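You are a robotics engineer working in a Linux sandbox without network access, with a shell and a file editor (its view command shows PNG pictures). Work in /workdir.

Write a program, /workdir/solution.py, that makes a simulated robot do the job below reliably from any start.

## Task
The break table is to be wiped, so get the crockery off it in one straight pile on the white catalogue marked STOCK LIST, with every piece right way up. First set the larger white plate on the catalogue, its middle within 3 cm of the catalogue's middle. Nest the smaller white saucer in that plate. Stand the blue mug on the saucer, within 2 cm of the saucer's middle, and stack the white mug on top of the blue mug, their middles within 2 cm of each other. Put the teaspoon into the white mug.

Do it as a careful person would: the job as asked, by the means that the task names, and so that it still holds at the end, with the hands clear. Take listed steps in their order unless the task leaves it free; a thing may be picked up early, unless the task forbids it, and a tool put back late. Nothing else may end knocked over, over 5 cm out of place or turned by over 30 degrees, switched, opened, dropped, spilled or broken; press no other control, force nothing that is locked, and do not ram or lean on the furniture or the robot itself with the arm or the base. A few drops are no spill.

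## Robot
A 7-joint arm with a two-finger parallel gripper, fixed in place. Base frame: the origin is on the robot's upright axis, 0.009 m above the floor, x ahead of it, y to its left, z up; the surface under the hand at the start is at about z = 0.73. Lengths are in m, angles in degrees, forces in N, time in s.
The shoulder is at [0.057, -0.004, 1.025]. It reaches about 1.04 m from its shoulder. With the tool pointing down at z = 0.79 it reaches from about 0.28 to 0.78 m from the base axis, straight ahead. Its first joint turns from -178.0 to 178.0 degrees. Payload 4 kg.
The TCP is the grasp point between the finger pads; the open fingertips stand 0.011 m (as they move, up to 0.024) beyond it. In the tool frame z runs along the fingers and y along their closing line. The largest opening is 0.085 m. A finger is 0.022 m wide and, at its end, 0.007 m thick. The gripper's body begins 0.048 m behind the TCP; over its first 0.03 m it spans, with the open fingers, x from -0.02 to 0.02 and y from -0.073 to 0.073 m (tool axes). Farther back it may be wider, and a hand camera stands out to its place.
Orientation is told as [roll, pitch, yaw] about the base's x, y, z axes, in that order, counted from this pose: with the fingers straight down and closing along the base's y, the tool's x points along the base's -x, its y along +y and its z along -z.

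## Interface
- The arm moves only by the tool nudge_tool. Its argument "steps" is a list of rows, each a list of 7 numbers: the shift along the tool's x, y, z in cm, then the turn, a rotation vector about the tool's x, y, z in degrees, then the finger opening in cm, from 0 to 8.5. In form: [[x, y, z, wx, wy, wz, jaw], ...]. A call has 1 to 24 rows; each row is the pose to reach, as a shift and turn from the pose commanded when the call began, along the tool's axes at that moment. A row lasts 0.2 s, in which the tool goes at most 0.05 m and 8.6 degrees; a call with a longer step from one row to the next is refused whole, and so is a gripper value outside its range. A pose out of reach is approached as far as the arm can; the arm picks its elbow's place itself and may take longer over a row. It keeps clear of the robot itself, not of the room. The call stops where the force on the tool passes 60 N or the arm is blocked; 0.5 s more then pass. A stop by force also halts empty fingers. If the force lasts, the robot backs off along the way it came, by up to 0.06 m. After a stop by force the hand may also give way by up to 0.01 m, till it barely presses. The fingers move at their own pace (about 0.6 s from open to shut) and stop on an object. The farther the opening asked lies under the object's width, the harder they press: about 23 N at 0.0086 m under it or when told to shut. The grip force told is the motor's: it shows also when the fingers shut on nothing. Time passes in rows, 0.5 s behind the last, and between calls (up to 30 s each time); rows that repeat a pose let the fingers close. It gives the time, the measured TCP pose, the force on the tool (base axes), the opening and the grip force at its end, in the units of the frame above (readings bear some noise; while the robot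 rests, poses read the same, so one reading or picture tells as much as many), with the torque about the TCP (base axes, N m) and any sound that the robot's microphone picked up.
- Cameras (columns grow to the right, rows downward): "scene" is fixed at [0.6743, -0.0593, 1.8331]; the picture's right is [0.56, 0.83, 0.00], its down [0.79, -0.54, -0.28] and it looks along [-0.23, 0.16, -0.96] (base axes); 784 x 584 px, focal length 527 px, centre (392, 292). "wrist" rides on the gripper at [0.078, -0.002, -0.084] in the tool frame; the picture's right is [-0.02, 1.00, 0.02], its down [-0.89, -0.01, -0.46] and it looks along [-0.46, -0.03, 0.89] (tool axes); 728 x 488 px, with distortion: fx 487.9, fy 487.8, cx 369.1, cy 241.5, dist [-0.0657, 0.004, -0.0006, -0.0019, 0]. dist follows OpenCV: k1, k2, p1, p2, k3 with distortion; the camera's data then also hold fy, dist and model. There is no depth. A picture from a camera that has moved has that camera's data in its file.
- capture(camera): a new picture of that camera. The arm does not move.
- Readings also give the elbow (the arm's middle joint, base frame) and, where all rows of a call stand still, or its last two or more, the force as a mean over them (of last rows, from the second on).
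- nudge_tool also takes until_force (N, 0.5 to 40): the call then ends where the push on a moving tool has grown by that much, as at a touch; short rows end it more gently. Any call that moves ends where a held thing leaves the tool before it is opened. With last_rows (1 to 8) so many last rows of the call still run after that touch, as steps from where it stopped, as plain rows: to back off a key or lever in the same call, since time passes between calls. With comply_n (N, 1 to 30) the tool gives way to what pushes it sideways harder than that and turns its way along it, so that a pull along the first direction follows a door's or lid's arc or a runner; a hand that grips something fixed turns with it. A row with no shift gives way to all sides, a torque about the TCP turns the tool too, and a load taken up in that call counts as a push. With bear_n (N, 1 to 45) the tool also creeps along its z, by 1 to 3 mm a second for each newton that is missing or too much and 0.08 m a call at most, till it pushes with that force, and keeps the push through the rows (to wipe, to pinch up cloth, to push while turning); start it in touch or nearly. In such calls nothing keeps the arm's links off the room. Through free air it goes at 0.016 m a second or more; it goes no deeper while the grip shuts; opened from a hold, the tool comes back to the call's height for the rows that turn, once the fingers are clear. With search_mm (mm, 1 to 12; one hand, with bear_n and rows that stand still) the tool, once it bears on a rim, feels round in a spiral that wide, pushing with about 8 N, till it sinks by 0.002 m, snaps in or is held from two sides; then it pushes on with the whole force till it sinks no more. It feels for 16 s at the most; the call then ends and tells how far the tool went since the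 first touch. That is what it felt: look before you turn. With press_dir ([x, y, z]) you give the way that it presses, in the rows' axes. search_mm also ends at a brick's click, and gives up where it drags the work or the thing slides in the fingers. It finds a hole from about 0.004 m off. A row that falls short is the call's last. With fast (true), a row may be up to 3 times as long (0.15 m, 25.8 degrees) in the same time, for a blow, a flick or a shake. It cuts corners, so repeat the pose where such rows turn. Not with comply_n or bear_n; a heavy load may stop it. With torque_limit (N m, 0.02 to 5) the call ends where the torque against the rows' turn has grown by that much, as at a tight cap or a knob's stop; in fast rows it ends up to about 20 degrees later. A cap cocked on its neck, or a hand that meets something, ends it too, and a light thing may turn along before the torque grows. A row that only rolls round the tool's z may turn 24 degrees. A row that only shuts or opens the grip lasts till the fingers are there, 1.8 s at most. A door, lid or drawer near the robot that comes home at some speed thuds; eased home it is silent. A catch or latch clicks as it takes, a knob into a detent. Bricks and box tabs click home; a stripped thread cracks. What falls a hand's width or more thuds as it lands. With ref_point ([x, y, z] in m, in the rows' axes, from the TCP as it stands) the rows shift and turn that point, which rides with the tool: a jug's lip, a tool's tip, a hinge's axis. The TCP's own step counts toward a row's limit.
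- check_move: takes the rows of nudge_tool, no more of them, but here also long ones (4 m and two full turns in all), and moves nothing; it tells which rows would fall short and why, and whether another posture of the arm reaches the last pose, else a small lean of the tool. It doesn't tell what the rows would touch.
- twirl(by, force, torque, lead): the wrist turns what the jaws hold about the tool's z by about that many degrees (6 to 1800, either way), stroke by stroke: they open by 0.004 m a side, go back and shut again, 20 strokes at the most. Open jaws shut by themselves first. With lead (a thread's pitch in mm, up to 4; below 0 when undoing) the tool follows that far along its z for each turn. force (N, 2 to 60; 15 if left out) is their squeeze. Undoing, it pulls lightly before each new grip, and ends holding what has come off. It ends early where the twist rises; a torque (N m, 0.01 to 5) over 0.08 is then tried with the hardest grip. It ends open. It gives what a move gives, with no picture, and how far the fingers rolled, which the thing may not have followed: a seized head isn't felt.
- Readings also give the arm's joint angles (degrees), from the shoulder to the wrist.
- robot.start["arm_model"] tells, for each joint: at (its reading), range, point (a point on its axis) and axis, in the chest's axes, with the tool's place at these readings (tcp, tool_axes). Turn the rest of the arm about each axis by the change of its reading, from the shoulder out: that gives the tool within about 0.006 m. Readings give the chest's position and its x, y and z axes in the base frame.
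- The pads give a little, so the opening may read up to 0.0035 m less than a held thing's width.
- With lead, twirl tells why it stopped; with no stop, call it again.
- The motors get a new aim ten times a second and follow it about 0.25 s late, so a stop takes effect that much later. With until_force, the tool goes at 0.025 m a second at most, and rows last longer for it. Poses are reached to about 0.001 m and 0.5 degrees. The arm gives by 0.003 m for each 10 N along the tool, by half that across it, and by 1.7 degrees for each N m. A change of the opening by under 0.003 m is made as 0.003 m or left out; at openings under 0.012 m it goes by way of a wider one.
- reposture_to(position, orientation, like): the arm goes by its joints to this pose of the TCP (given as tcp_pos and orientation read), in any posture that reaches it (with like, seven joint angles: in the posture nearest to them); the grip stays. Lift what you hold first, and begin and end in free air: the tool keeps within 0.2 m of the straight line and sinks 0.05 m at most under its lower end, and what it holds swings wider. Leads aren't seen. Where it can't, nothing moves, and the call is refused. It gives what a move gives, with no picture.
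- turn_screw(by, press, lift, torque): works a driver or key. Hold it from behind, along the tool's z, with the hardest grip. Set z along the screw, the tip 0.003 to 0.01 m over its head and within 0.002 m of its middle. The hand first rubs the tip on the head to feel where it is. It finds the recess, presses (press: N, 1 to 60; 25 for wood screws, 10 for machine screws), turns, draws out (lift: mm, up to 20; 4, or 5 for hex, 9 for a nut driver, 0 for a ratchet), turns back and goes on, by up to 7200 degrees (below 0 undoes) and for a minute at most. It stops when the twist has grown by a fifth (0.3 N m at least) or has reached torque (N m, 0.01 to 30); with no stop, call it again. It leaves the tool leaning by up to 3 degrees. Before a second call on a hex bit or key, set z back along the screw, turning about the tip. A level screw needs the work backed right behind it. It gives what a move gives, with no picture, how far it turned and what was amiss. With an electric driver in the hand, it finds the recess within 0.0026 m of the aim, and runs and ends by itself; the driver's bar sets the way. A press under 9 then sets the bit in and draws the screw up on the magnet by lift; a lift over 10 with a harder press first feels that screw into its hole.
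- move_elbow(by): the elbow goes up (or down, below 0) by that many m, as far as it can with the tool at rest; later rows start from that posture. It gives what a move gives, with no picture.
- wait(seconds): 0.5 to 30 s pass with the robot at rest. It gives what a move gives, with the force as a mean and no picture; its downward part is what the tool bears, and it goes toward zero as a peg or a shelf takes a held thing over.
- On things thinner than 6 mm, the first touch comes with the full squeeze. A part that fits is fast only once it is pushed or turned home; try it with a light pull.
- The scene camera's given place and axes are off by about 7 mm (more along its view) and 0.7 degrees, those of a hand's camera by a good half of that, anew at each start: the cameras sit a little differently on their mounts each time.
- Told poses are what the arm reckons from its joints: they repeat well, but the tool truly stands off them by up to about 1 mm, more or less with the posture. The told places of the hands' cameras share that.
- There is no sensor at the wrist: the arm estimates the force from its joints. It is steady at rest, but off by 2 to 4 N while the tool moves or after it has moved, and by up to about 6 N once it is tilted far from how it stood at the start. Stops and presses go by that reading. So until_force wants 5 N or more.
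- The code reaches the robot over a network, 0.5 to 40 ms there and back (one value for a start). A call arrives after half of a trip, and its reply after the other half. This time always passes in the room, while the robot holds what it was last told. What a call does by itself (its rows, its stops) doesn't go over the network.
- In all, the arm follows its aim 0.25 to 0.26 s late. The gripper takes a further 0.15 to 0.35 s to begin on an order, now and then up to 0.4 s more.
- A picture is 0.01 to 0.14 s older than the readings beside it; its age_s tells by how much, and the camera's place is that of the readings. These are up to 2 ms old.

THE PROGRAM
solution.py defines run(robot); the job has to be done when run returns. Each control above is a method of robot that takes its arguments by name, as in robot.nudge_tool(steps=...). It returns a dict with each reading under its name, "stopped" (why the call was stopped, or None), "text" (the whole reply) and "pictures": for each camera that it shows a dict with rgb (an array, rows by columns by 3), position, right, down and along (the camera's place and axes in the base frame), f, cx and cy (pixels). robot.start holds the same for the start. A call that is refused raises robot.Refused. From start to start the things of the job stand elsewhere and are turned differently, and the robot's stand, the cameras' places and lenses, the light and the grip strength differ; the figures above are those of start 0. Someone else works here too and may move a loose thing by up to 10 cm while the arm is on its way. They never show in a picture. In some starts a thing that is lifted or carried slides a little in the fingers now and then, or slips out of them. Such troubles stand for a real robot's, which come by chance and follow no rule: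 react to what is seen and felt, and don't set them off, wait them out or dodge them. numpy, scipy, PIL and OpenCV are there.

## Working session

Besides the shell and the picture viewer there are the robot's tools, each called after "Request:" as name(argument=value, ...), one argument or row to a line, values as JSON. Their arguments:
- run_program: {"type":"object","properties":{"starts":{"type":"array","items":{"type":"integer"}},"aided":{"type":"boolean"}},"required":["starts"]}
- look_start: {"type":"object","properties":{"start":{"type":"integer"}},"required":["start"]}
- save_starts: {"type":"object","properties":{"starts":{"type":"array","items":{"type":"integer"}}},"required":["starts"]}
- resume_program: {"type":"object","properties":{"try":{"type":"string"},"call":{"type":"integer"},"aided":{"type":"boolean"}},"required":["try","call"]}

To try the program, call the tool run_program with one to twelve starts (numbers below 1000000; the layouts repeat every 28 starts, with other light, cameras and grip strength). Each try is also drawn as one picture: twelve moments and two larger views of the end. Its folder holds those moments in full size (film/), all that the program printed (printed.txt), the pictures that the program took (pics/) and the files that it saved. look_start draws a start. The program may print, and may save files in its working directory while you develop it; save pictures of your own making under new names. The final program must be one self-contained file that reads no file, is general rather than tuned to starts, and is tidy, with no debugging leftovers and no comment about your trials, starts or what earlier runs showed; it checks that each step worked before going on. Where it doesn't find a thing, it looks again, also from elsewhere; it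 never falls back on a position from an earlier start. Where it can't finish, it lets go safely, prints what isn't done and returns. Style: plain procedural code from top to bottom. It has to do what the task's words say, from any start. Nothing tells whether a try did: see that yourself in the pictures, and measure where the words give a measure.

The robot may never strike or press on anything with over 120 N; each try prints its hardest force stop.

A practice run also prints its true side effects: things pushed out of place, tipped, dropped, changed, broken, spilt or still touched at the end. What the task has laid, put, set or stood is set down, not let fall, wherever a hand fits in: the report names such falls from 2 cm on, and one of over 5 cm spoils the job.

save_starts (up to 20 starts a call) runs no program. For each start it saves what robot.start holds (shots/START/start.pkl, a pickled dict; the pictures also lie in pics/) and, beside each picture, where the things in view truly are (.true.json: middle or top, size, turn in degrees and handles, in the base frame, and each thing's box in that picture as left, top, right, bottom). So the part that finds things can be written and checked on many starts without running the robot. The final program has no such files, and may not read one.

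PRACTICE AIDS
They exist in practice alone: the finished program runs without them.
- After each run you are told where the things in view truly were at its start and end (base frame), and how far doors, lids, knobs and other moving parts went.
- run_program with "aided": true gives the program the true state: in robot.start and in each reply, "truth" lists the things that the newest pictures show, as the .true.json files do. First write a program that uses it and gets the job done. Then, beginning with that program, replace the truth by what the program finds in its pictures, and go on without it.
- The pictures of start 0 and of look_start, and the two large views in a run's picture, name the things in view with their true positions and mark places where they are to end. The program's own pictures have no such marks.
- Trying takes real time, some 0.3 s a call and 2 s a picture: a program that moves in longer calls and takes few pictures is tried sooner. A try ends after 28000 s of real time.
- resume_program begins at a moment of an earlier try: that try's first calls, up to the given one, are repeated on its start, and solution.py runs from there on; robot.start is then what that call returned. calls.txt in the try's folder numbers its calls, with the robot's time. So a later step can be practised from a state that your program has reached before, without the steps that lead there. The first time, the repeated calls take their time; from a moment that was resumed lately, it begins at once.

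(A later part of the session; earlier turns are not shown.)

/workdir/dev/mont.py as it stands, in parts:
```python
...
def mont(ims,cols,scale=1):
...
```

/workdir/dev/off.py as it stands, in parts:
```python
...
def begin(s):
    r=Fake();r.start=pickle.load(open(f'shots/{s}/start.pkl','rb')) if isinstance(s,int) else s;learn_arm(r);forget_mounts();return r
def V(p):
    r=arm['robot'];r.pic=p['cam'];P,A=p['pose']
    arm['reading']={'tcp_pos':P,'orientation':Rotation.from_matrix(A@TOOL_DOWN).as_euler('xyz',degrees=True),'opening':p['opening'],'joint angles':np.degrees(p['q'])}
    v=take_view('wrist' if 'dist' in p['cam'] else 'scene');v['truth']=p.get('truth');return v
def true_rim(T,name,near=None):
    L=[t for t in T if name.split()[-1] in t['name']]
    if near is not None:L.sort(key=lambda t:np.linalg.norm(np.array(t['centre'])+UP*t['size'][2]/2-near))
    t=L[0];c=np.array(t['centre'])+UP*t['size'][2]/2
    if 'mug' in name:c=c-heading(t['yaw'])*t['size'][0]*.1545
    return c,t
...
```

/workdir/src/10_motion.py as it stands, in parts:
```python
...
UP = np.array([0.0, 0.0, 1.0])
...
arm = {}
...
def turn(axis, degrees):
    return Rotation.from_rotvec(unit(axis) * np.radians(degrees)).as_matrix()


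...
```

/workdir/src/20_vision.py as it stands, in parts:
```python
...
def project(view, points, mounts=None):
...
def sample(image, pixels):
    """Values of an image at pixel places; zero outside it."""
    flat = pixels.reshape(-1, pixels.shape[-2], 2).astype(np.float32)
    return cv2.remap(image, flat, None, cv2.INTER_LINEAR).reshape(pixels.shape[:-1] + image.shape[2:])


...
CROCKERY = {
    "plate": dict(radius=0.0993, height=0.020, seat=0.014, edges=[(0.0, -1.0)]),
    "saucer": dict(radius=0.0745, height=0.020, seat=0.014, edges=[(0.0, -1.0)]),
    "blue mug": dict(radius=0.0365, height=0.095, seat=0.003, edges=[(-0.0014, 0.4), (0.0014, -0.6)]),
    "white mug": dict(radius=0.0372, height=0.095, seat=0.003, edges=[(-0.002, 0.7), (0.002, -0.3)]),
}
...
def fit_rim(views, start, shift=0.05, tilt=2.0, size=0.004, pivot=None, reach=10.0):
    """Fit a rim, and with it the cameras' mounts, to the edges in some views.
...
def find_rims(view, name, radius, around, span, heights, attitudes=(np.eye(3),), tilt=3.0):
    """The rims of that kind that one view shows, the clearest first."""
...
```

```bash
cd /workdir; cat dev/exp5.py; cat dev/off.py; cat dev/t1.py; cat dev/mont.py dev/ev.sh; ls runs | tail -20
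```

```text
import pickle
PICS=[];LAST={}
def track(r):
    if 'truth' not in r:return
    world['truth']=r['truth'];p,A=tool_pose()
    for t in r['truth']:
        c=np.array(t['centre']);n=t['name']
        if n=='marker pen':continue
        if n=='mug':
            ks=[k for k in LAST if k.startswith('mug')]
            ks.sort(key=lambda k:min(np.linalg.norm(LAST[k][0]-c),np.linalg.norm(LAST[k][1]-A.T@(c-p))))
            n=ks[0] if ks and (len(ks)==2 or min(np.linalg.norm(LAST[ks[0]][0]-c),np.linalg.norm(LAST[ks[0]][1]-A.T@(c-p)))<.2) else f'mug{len(ks)}'
        h=A.T@(c-p)
        if n in LAST and np.linalg.norm(LAST[n][0]-c)>.0035 and np.linalg.norm(LAST[n][1]-h)>.0035:
            print('  !',arm['reading']['time_s'],world.get('stage'),n,'world',(c-LAST[n][0]).round(3),'hand',(h-LAST[n][1]).round(3),'yaw',LAST[n][2]['yaw'],t['yaw'],'tilt',LAST[n][2]['tilt'],t['tilt'])
        LAST[n]=(c,h,t)
_send=send;_rep=reposture
def send(*a,**k):
    s=_send(*a,**k);track(arm['reading'])
    if s and 'as much as was asked' not in s:print('  ! STOP',world.get('stage'),s)
    return s
def reposture(*a):
    _rep(*a);track(arm['reading'])
def rep(t):
    world['stage']='after '+t
    r=arm['reading'];print(t,r['time_s'],r['tcp_pos'],'F',r['contact_force'],'o',r['opening'],r['gripper_force'],bool(r['stopped']),r.get('sound',''))
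def snap(tag,cam='wrist'):
    r=arm['robot'].capture(camera=cam);PICS.append(dict(tag=tag,cam=r['pictures'][cam],pose=tool_pose(),truth=r['truth'],opening=arm['reading']['opening'],q=joints_now()));track(r)
def tr(name,near=None,show=True):
    L=[v[2] for v in LAST.values() if name in v[2]['name']]
    if near is not None:L.sort(key=lambda t:np.linalg.norm(np.array(t['centre'])-near))
    t=L[0]
    if show:print('   ',name,t['centre'],t['yaw'],'tilt',t['tilt'],t['foot_top_z'])
    return t
def look(tag,c,d,lean,roll=0,side=0):
    w=arm['robot'].start['pictures']['wrist'];off=np.array([.078,0,-.083])+d*np.array([-np.sin(.35),0,np.cos(.35)])
    routes=[];pen=[]
    for dl in(0,8,16,-8):
        for da in(0,-20,20,-40,40,-60,60):
            A=hand_axes(bearing(c)+side+da,lean+dl,roll);routes.append([(c-A@off,A)]);pen.append((dl/15)**2+(da/50)**2)
    B=[(0,0,9,world['table']+.1)]+[(*v[0][:2],.08,v[2]['foot_top_z'][1]) for v in LAST.values()]
    k,q=best_route(routes,pen,B,.085);arm['jaw']=.085;travel(routes[k][0],q,B);snap(tag)
def up(z):
    p,R=tool_pose();glide([(np.r_[p[:2],z],R)])
def dish(name,dest,slope,depth,tip):
  for _ in range(3):
    t=tr(name);c=np.r_[t['centre'][:2],t['foot_top_z'][1]];r=(t['size'][0]+t['size'][1])/4;h=t['size'][2]
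    d=dest+UP*h
    def g(c,az,roll):
        R=hand_axes(az,90-slope,roll);return c-heading(az)*r-UP*.001+R[:,2]*(depth-.022),R
    routes=[];pen=[];o=[]
    for roll in(-90,90):
        for a in range(-75,76,15):
            for b in range(-60,61,15):
                a0=bearing(c)+a;a1=bearing(d)+b
                G=g(c,a0,roll);pre=(G[0]-G[1][:,2]*.05,G[1])
                c1=c+UP*.04;d1=np.r_[d[:2],c1[2]]
                routes.append([(pre[0]+UP*.15,G[1]),pre,G]+[g(c1+(d1-c1)*s,a0+(a1-a0)*s,roll) for s in np.linspace(0,1,6)]+[g(d,a1,roll)]);pen.append((a/90)**2+(b/90)**2+((a1-a0)/120)**2);o.append((roll,a0,a1))
    k,q=best_route(routes,np.array(pen),[],.03);R=routes[k]
    reposture(R[0],q);arm['jaw']=.035;glide([R[1]]);rep('pre');snap('pre')
    if level_gap(tr(name)['centre'],c)>.004:continue
    glide([R[2]],.01);rep('at')
    set_jaw(0);rep('shut');tr(name)
    glide([R[3]],.01);rep('lift');t=tr(name);print('  #',name,slope,depth,'tilt',t['tilt'],arm['reading']['opening'],arm['reading']['gripper_force'])
    glide(R[4:9],.025,5);rep('over');snap(name+'over');snap(name+'over','scene');t=tr(name)
    p,A=tool_pose();cc=np.array(t['centre'])
    if np.linalg.norm(cc-p)>.13:raise Trouble('lost')
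    Q=turn(np.cross(UP,heading(o[k][2])),tip-t['tilt'])
    glide([(np.r_[dest[:2],dest[2]+h/2+.02]+Q@(p-cc),Q@A)],.01);rep('low')
    creep(-UP*.03,.0015);rep('touch');tr(name)
    p,A=tool_pose();n=A[:,1]*np.sign(A[2,1])
    low=(p+A[:,2]*.024-n*.011)[2]-dest[2];drop=max(0,low-.002)*(name=='plate');send([(p+n*.001*k-UP*drop*k/4,A) for k in(0,1,2,3,4,4)],[.016]*6);rep('open');print('  # low',round(low,4),'tilt',tr(name)['tilt'])
    p,A=tool_pose();glide([(p-A[:,2]*.025*np.array([1,1,.2 if name=='plate' else 1]),A),(p-A[:,2]*.05,A)],.01);rep('back');t=tr(name);print('  # placed',(t['centre']-dest)[:2].round(3),t['tilt'])
    up(1.05);return
def mugc(t):
    return np.r_[(np.array(t['centre'])-heading(t['yaw'])*(t['size'][0]-t['size'][1]*1.025)/2)[:2],t['foot_top_z'][1]]
def mug(near,dest,lean,depth,tag):
  for _ in range(3):
    snap(tag,'scene');t=tr('mug',near);c=mugc(t);h=t['size'][2];d=dest+UP*h
    def g(c,az):
        R=hand_axes(az,lean,0);return c+heading(az+90)*(t['size'][1]/2-.002)-UP*(depth-.023*np.cos(np.radians(lean)))-heading(az)*.003,R
    a0=bearing(c);a1=bearing(d);z=max(d[2]+.035,c[2]+.11)
    c1=np.r_[c[:2],z];d1=np.r_[d[:2],z]
    R=[g(c+UP*.22,a0),g(c+UP*.06,a0),g(c,a0)]+[g(c1+(d1-c1)*s,a0+(a1-a0)*s) for s in np.linspace(0,1,6)]
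    k,q=best_route([R],[0],[],.03)
    reposture(R[0],q);arm['jaw']=.03;glide([R[1]]);rep('pre');snap('pre')
    if level_gap(mugc(tr('mug',c)),c)>.002:continue
    glide([R[2]],.01);rep('at');tr('mug',c)
    set_jaw(0);rep('shut');tr('mug',c)
    glide([R[3]],.02);rep('lift');t=tr('mug',c1);print('  #',tag,'tilt',t['tilt'],arm['reading']['opening'])
    glide(R[4:9],.025,5);rep('over');snap(tag+'over');snap(tag+'over','scene');t=tr('mug',d1)
    p,A=tool_pose()
    if np.linalg.norm(t['centre']-p)>.09:raise Trouble('lost')
    glide([(p+d+UP*.012-mugc(t),A)],.01);rep('low')
    creep(-UP*.022);rep('touch')
    set_jaw(.026);rep('open');tr('mug',d1)
    p,A=tool_pose();glide([(p+UP*.06,A)],.01);rep('back');t=tr('mug',d1);print('  # placed',(mugc(t)-d).round(3),t['tilt'])
    up(1.12);return t
def spoon(top):
  for _ in range(3):
    t=tr('spoon');c=np.r_[t['centre'][:2],t['foot_top_z'][0]];b=heading(t['yaw']);L=t['size'][0]
    g=c-b*(L/2-.043);A=hand_axes(t['yaw']+180,0)
    if False:
        V=hand_axes(t['yaw']+90,55,90);cp=c-heading(t['yaw']+90)*.09+UP*.05+V[:,0]*-.03
        try:
            R=[(cp+UP*.25,V),(cp,V)];k,q=best_route([R],[0],[],.0);arm['jaw']=0;reposture(R[0],q);glide([R[1]]);snap('side');up(1.1)
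        except Trouble:pass
    R=[(np.r_[g[:2],1.1],A),(g+UP*.04,A)]
    k,q=best_route([R],[0],[],.03);reposture(R[0],q);arm['jaw']=.03;glide([R[1]]);rep('pre');snap('pre')
    if level_gap(tr('spoon')['centre'],c)>.003:continue
    snap('spoonpre');creep(-UP*.025);rep('table');print('  # table touch',tool_pose()[0][2]-c[2])
    p,A=tool_pose();send([(p+UP*.0015,A)]);rep('backoff');set_jaw(0);rep('shut');snap('spoonshut');tr('spoon')
    glide([(p+UP*.04,A)],.01);rep('lift');t=tr('spoon');print('  # spoon',t['tilt'],arm['reading']['opening']);snap('spoonlift');snap('spoonlift','scene')
    up(1.15);B=hand_axes(bearing(top),67);tip=np.array([-(L-.043),0,.018])
    R=[(top+UP*.06-B@tip,B),(top+UP*.01-B@tip,B),(top-UP*.07-B@tip-heading(bearing(top))*.01,B)]
    k,q=best_route([R],[0],[],.03);reposture(R[0],q);rep('over');tr('spoon');glide([R[1]]);snap('spoonover');snap('spoonover','scene')
    glide([R[2]],.01,until_force=5);rep('in');creep(-UP*.02);rep('touch');tr('spoon');set_jaw(.03);tr('spoon')
    p,A=tool_pose();glide([(p-A[:,2]*.06+UP*.02,A)],.01);t=tr('spoon');print('  # spoon',(t['centre']-top).round(3),t['tilt']);up(1.15);return
def run(robot):
    learn_arm(robot);track(robot.start)
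    v=int(robot.start['pictures']['wrist']['f']*10)
    try:
        pl=np.array(tr('plate')['centre']);sa=np.array(tr('saucer')['centre'])
        world['table']=tr('spoon')['foot_top_z'][0];ca=np.array(tr('stock')['centre'])
        look('P0',pl,.36,25);look('P0',pl,.28,45,90);look('P0',pl,.28,45,-90);look('S0',sa,.28,25);look('S0',sa,.25,55);snap('S0','scene');look('C0',ca,.3,25);look('C0',ca,.28,58)
        t=tr('stock');dish('plate',np.r_[t['centre'][:2],t['foot_top_z'][1]],24,.028,8)
        look('P1',ca,.33,25);look('P1',ca,.28,55);t=tr('plate');dish('saucer',np.r_[t['centre'][:2],t['foot_top_z'][0]+.006],20,.026,11)
        look('S1',ca,.3,25);look('S1',ca,.28,55);look('B0',sa,.25,25);look('B0',sa,.22,52);t=tr('saucer');t=mug(sa,np.r_[t['centre'][:2],t['foot_top_z'][0]+.006],25,.031,'blue')
        look('B1',mugc(t),.2,28);look('B1',mugc(t),.2,55);look('W0',pl,.25,25);look('W0',pl,.22,52);t=mug(pl,mugc(t),25,.031,'white')
        look('W1',mugc(t),.2,30);look('W1',mugc(t),.2,55);sp=np.array(tr('spoon')['centre']);look('T0',sp,.3,20);look('T0',sp,.25,45);spoon(mugc(t));look('T1',mugc(t),.24,35);look('T1',mugc(t),.24,60)
    except (Trouble,robot.Refused) as e:print('  #',e)
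    finally:
        pickle.dump(PICS,open('p.pkl','wb'));print(' '*2500)
import sys,pickle,glob,time,json;sys.path.insert(0,'dev')
from mont import mont
for f in sorted(glob.glob('src/*.py')):exec(compile(open(f).read(),f,'exec'))
np.set_printoptions(precision=2,suppress=True,linewidth=200)
class Fake:
    def capture(s,camera):return {'pictures':{camera:s.pic}}
def begin(s):
    r=Fake();r.start=pickle.load(open(f'shots/{s}/start.pkl','rb')) if isinstance(s,int) else s;learn_arm(r);forget_mounts();return r
def V(p):
    r=arm['robot'];r.pic=p['cam'];P,A=p['pose']
    arm['reading']={'tcp_pos':P,'orientation':Rotation.from_matrix(A@TOOL_DOWN).as_euler('xyz',degrees=True),'opening':p['opening'],'joint angles':np.degrees(p['q'])}
    v=take_view('wrist' if 'dist' in p['cam'] else 'scene');v['truth']=p.get('truth');return v
def true_rim(T,name,near=None):
    L=[t for t in T if name.split()[-1] in t['name']]
    if near is not None:L.sort(key=lambda t:np.linalg.norm(np.array(t['centre'])+UP*t['size'][2]/2-near))
    t=L[0];c=np.array(t['centre'])+UP*t['size'][2]/2
    if 'mug' in name:c=c-heading(t['yaw'])*t['size'][0]*.1545
    return c,t
def draw(v,p,col=(0,0,255)):
    im=v['rgb'][:,:,::-1].copy()
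    for x,y in project(v,rim_points(p,np.arange(0,360.,6))):cv2.circle(im,(int(round(x)),int(round(y))),1,col,-1)
    return im
exec(open('dev/off.py').read())
for s in(6,13,18,22,25):
    begin(s);P=pickle.load(open(f'runs/009_start{s}/p.pkl','rb'));print('--',s)
    for tag,name in(('P0','plate'),('S0','saucer'),('P1','plate'),('S1','saucer'),('B0','blue mug'),('B1','blue mug'),('W0','white mug'),('W1','white mug')):
        vs=[V(p) for p in P if p['tag']==tag];p0=[p for p in P if p['tag']==tag][0]
        near=p0['pose'][0]+p0['pose'][1]@np.array([0,0,.1]);c,t=true_rim(vs[0]['truth'],name,near);t0=time.time()
        f=find_rims(vs[0],name,CROCKERY[name]['radius'],c+[.02,.03,0],.13,(c[2]-.03,c[2]+.03));t1=time.time()
        if not f:print(tag,'none');continue
        g=fit_rim(vs,dict(f[0],axes=np.eye(3),oval=np.zeros(2)),size=.05,tilt=1. if tag[1]=='0' else 4,reach=14);t2=time.time()
        if g['support'].min()>.6:arm['mounts'],arm['mount spread']=g['mounts'],g['mount spread']
        print(tag,len(f),f[0]['support'],'err',((g['centre']-c)*1e3).round(1),'r %.4f'%(g['radius']/t['size'][0]*{'p':.2,'s':.15}.get(name[0],.116)),'tilt %.1f/%d'%(tilt_of(g),t['tilt']),g['support'],'su %.1f'%g['surprise'],'h %d'%wrap(azimuth(find_handle(vs,g)[:,0])-t['yaw']) if is_mug(name) else '','%.1f %.1f'%(t1-t0,t2-t1) if s==6 else '')
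import cv2,sys,numpy as np
def mont(ims,cols,scale=1):
    ims=[cv2.resize(i,None,fx=scale,fy=scale,interpolation=cv2.INTER_AREA if scale<1 else cv2.INTER_CUBIC) for i in ims]
    h=max(i.shape[0] for i in ims);w=max(i.shape[1] for i in ims)
    rows=(len(ims)+cols-1)//cols
    o=np.zeros((rows*h,cols*w,3),np.uint8)
    for k,i in enumerate(ims):
        if i.ndim==2:i=cv2.cvtColor(i,cv2.COLOR_GRAY2BGR)
        o[k//cols*h:k//cols*h+i.shape[0],k%cols*w:k%cols*w+i.shape[1]]=i
    return o
for d in $(ls -dv runs/$1_*); do echo; echo -n "${d##*/}: "; grep -E '^  [!#]' $d/printed.txt | tr -s ' ' | grep -v 'after low\|after open\|after touch' | sed 's/; the commanded.*//; s/0\./\./g' | head -30 | tr '\n' ';' | cut -c1-900; done
006_start2
006_start3
006_start4
006_start5
006_start6
006_start7
006_start8
007_start10
007_start11
007_start12
007_start3
007_start7
007_start9
008_start11
009_start13
009_start16
009_start18
009_start22
009_start25
009_start6
```

View /workdir/start0/pics/000_scene.png

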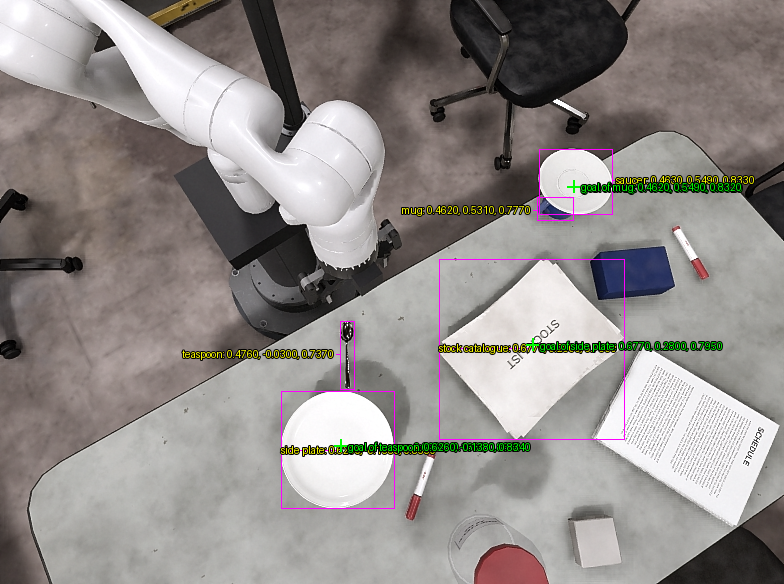

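```bash
cd /workdir; cat > dev/m1.py <<'E'
exec(open('dev/off.py').read())
ims=[]
for s in(6,13,18,22):
    P=pickle.load(open(f'runs/009_start{s}/p.pkl','rb'))
    for tag in('C0','T0'):
        ims+=[p['cam']['rgb'][:,:,::-1].copy() for p in P if p['tag']==tag]
cv2.imwrite('/tmp/m.png',mont(ims,4,.6))
ims=[]
for s in range(0,28,2):
    st=pickle.load(open(f'shots/{s}/start.pkl','rb'));ims.append(st['pictures']['scene']['rgb'][:,:,::-1].copy())
cv2.imwrite('/tmp/m2.png',mont(ims[:12],4,.6))
E
python3 dev/m1.py; python3 -c "
import json,glob
print(json.dumps(json.load(open(glob.glob('shots/0/pics/*scene.true.json')[0])))[:2500])"
```

```text
{"time_s": 0.0, "things": [{"name": "side plate", "centre": [0.626, -0.138, 0.835], "size": [0.2, 0.197, 0.02], "yaw": -92.0, "tilt": 0, "foot_top_z": [0.825, 0.845], "box": [281, 391, 394, 508]}, {"name": "stock catalogue", "centre": [0.677, 0.28, 0.785], "size": [0.3, 0.22, 0.012], "yaw": -84.0, "tilt": 0, "foot_top_z": [0.777, 0.792], "box": [439, 259, 624, 439]}, {"name": "saucer", "centre": [0.463, 0.549, 0.833], "size": [0.15, 0.148, 0.02], "yaw": -92.0, "tilt": 0, "foot_top_z": [0.823, 0.843], "box": [539, 149, 612, 214]}, {"name": "mug", "centre": [0.462, 0.531, 0.777], "size": [0.116, 0.078, 0.095], "yaw": -92.0, "tilt": 0, "foot_top_z": [0.73, 0.825], "handles": [[0.46, 0.477, 0.785]], "box": [537, 197, 573, 220]}, {"name": "teaspoon", "centre": [0.476, -0.03, 0.737], "size": [0.14, 0.029, 0.014], "yaw": 147.0, "tilt": 0, "foot_top_z": [0.73, 0.744], "handles": [[0.492, -0.041, 0.737]], "box": [340, 321, 354, 389]}]}
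```

View /tmp/m.png

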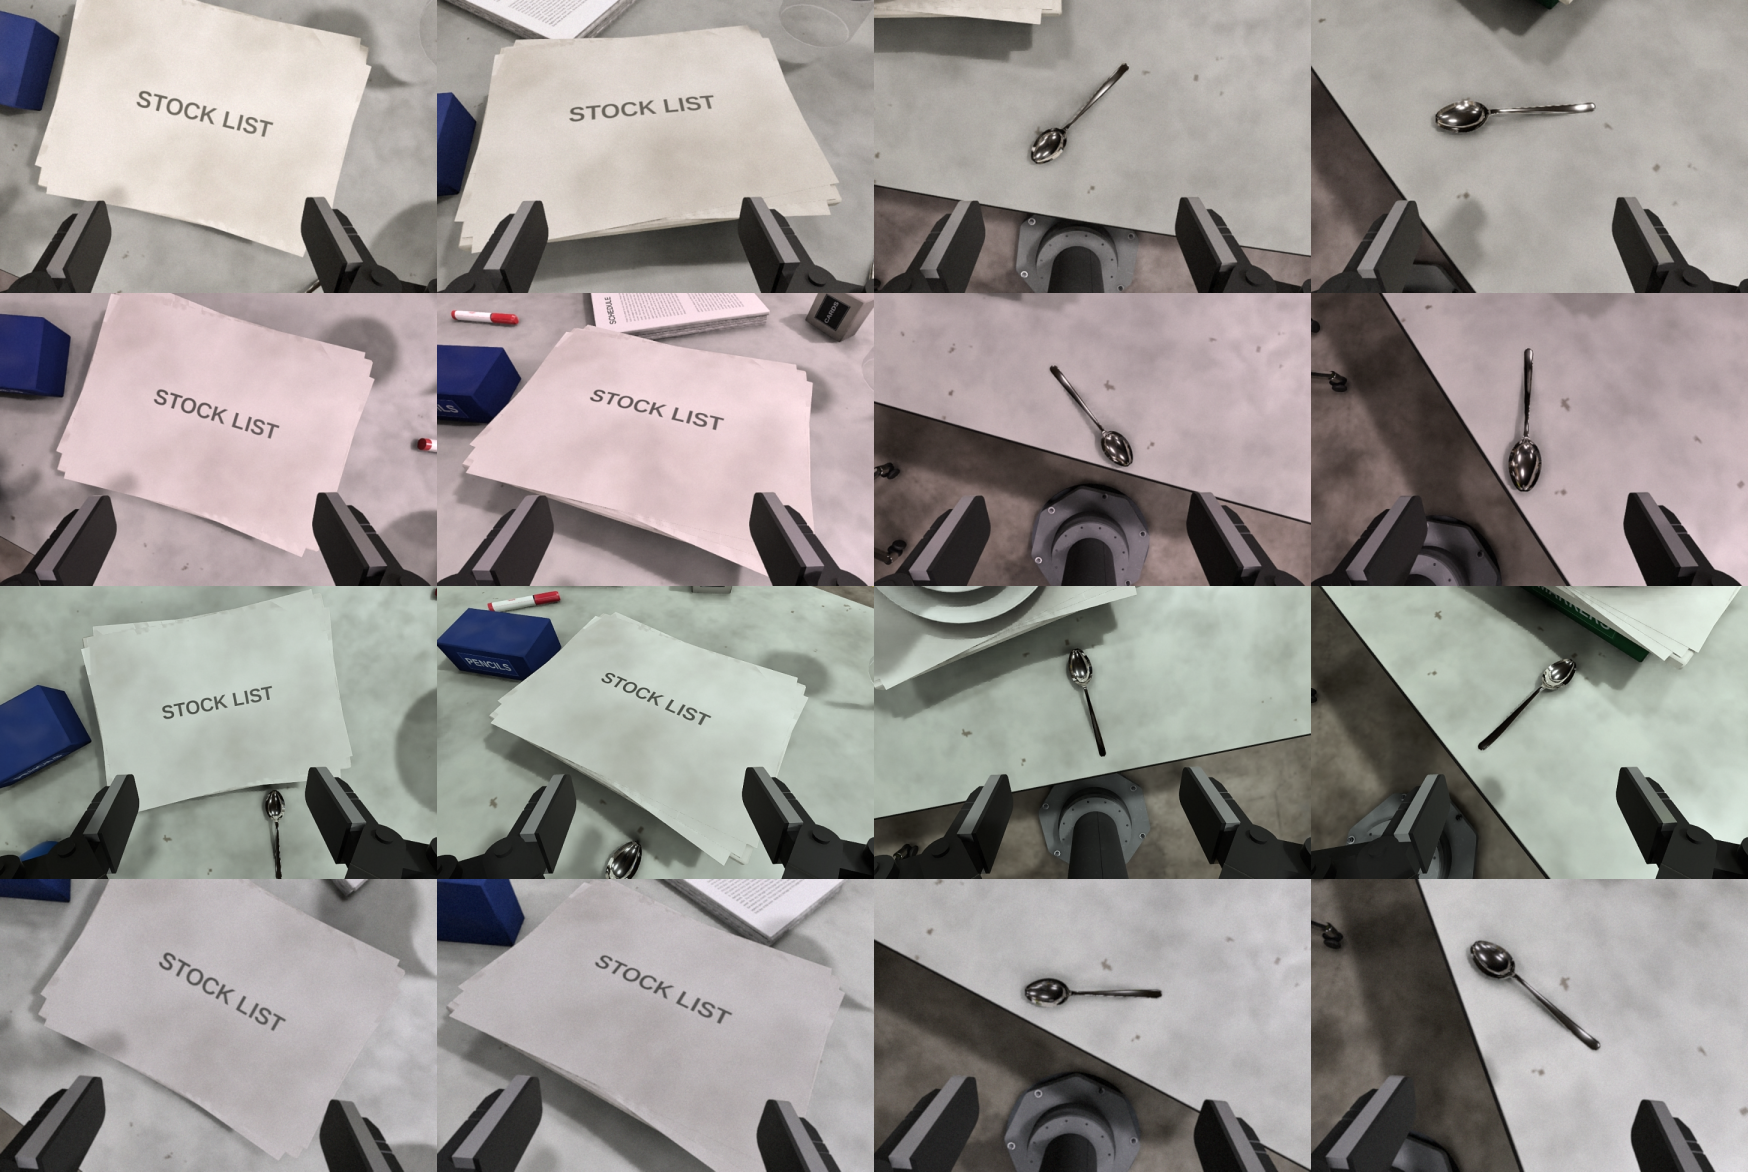

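View /tmp/m2.png

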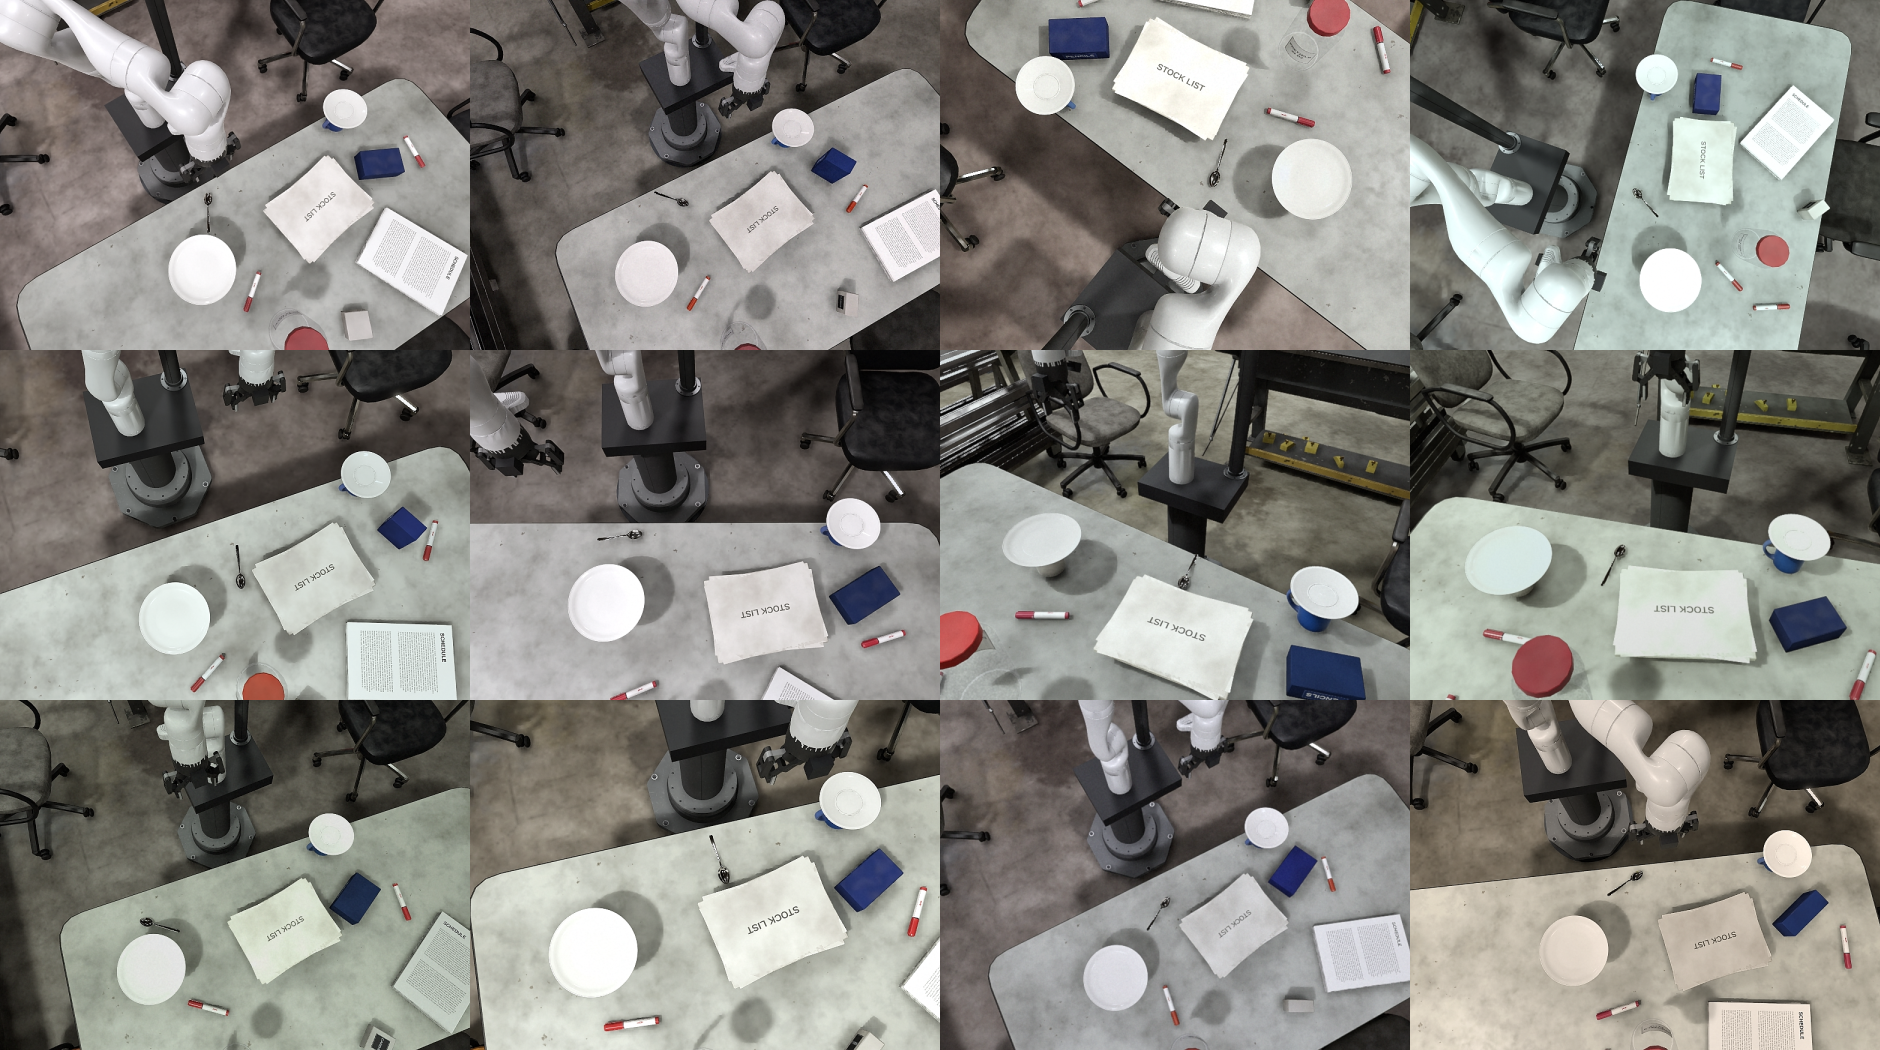

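```bash
cd /workdir; sed -i 's/radius=0.0993/radius=0.1002/; s/radius=0.0745/radius=0.0752/; s/radius=0.0365/radius=0.0374/; s/radius=0.0372/radius=0.0382/' src/20_vision.py
cat > dev/m2.py <<'E'
exec(open('dev/off.py').read())
ims=[];acc=[]
for s in(6,13,18,22,25):
    begin(s);P=pickle.load(open(f'runs/009_start{s}/p.pkl','rb'))
    for tag,name in(('P0','plate'),('S0','saucer'),('B0','blue mug'),('W0','white mug')):
        vs=[V(p) for p in P if p['tag']==tag];p0=[p for p in P if p['tag']==tag][0]
        near=p0['pose'][0]+p0['pose'][1]@np.array([0,0,.1]);c,t=true_rim(vs[0]['truth'],name,near)
        f=find_rims(vs[0],name,CROCKERY[name]['radius'],c+[.02,.03,0],.13,(c[2]-.03,c[2]+.03))
        g=fit_rim(vs,dict(f[0],axes=np.eye(3),oval=np.zeros(2)),size=.05,tilt=1.,reach=14)
        arm['mounts'],arm['mount spread']=g['mounts'],g['mount spread']
    pickle.dump((arm['mounts'],arm['mount spread']),open(f'runs/009_start{s}/m.pkl','wb'))
    for p in P:
        if p['tag']!='T0':continue
        v=V(p);t=[t for t in v['truth'] if 'spoon' in t['name']][0];k=t['size'][0]/.14
        x,y=np.meshgrid(np.arange(-80,80.1,.25),np.arange(-25,25.1,.25))
        z=np.interp(x,[-70,-45,15,28,70],[2,2,13,9,9])
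        pts=np.r_[t['centre'][:2],t['foot_top_z'][0]]+np.dstack([x,y,z])*.001*k@turn(UP,t['yaw']).T
        ims.append(sample(v['rgb'],project(v,pts))[:,:,::-1]);acc.append(ims[-1].astype(float))
m=np.mean(acc,0).astype(np.uint8);ims.append(m)
g=m.mean(2);th=(g[:10].mean()+np.percentile(g,3))/2
print([(int(x),float((g[:,int((x+80)*4)]<th).sum()/8)) for x in list(range(-72,20,6))+list(range(20,73,3))])
cv2.imwrite('/tmp/m.png',mont(ims,3,.9))
print(set((t['name'],t['tilt']) for s in range(40) for f in glob.glob(f'shots/{s}/pics/*true.json') for t in json.load(open(f))['things']))
E
python3 dev/m2.py
```

```text
[(-72, 0.0), (-66, 4.375), (-60, 4.375), (-54, 4.25), (-48, 4.25), (-42, 4.125), (-36, 4.125), (-30, 3.875), (-24, 4.0), (-18, 3.625), (-12, 3.25), (-6, 2.5), (0, 2.25), (6, 2.0), (12, 2.0), (18, 2.5), (20, 2.75), (23, 3.0), (26, 6.5), (29, 9.25), (32, 10.625), (35, 12.375), (38, 13.75), (41, 13.25), (44, 14.875), (47, 14.625), (50, 14.75), (53, 14.25), (56, 13.0), (59, 12.25), (62, 11.625), (65, 10.0), (68, 8.75), (71, 5.125)]
{('mug', 0), ('marker box', 0), ('saucer', 1), ('teaspoon', 0), ('saucer', 0), ('side plate', 0), ('stock catalogue', 0)}
```

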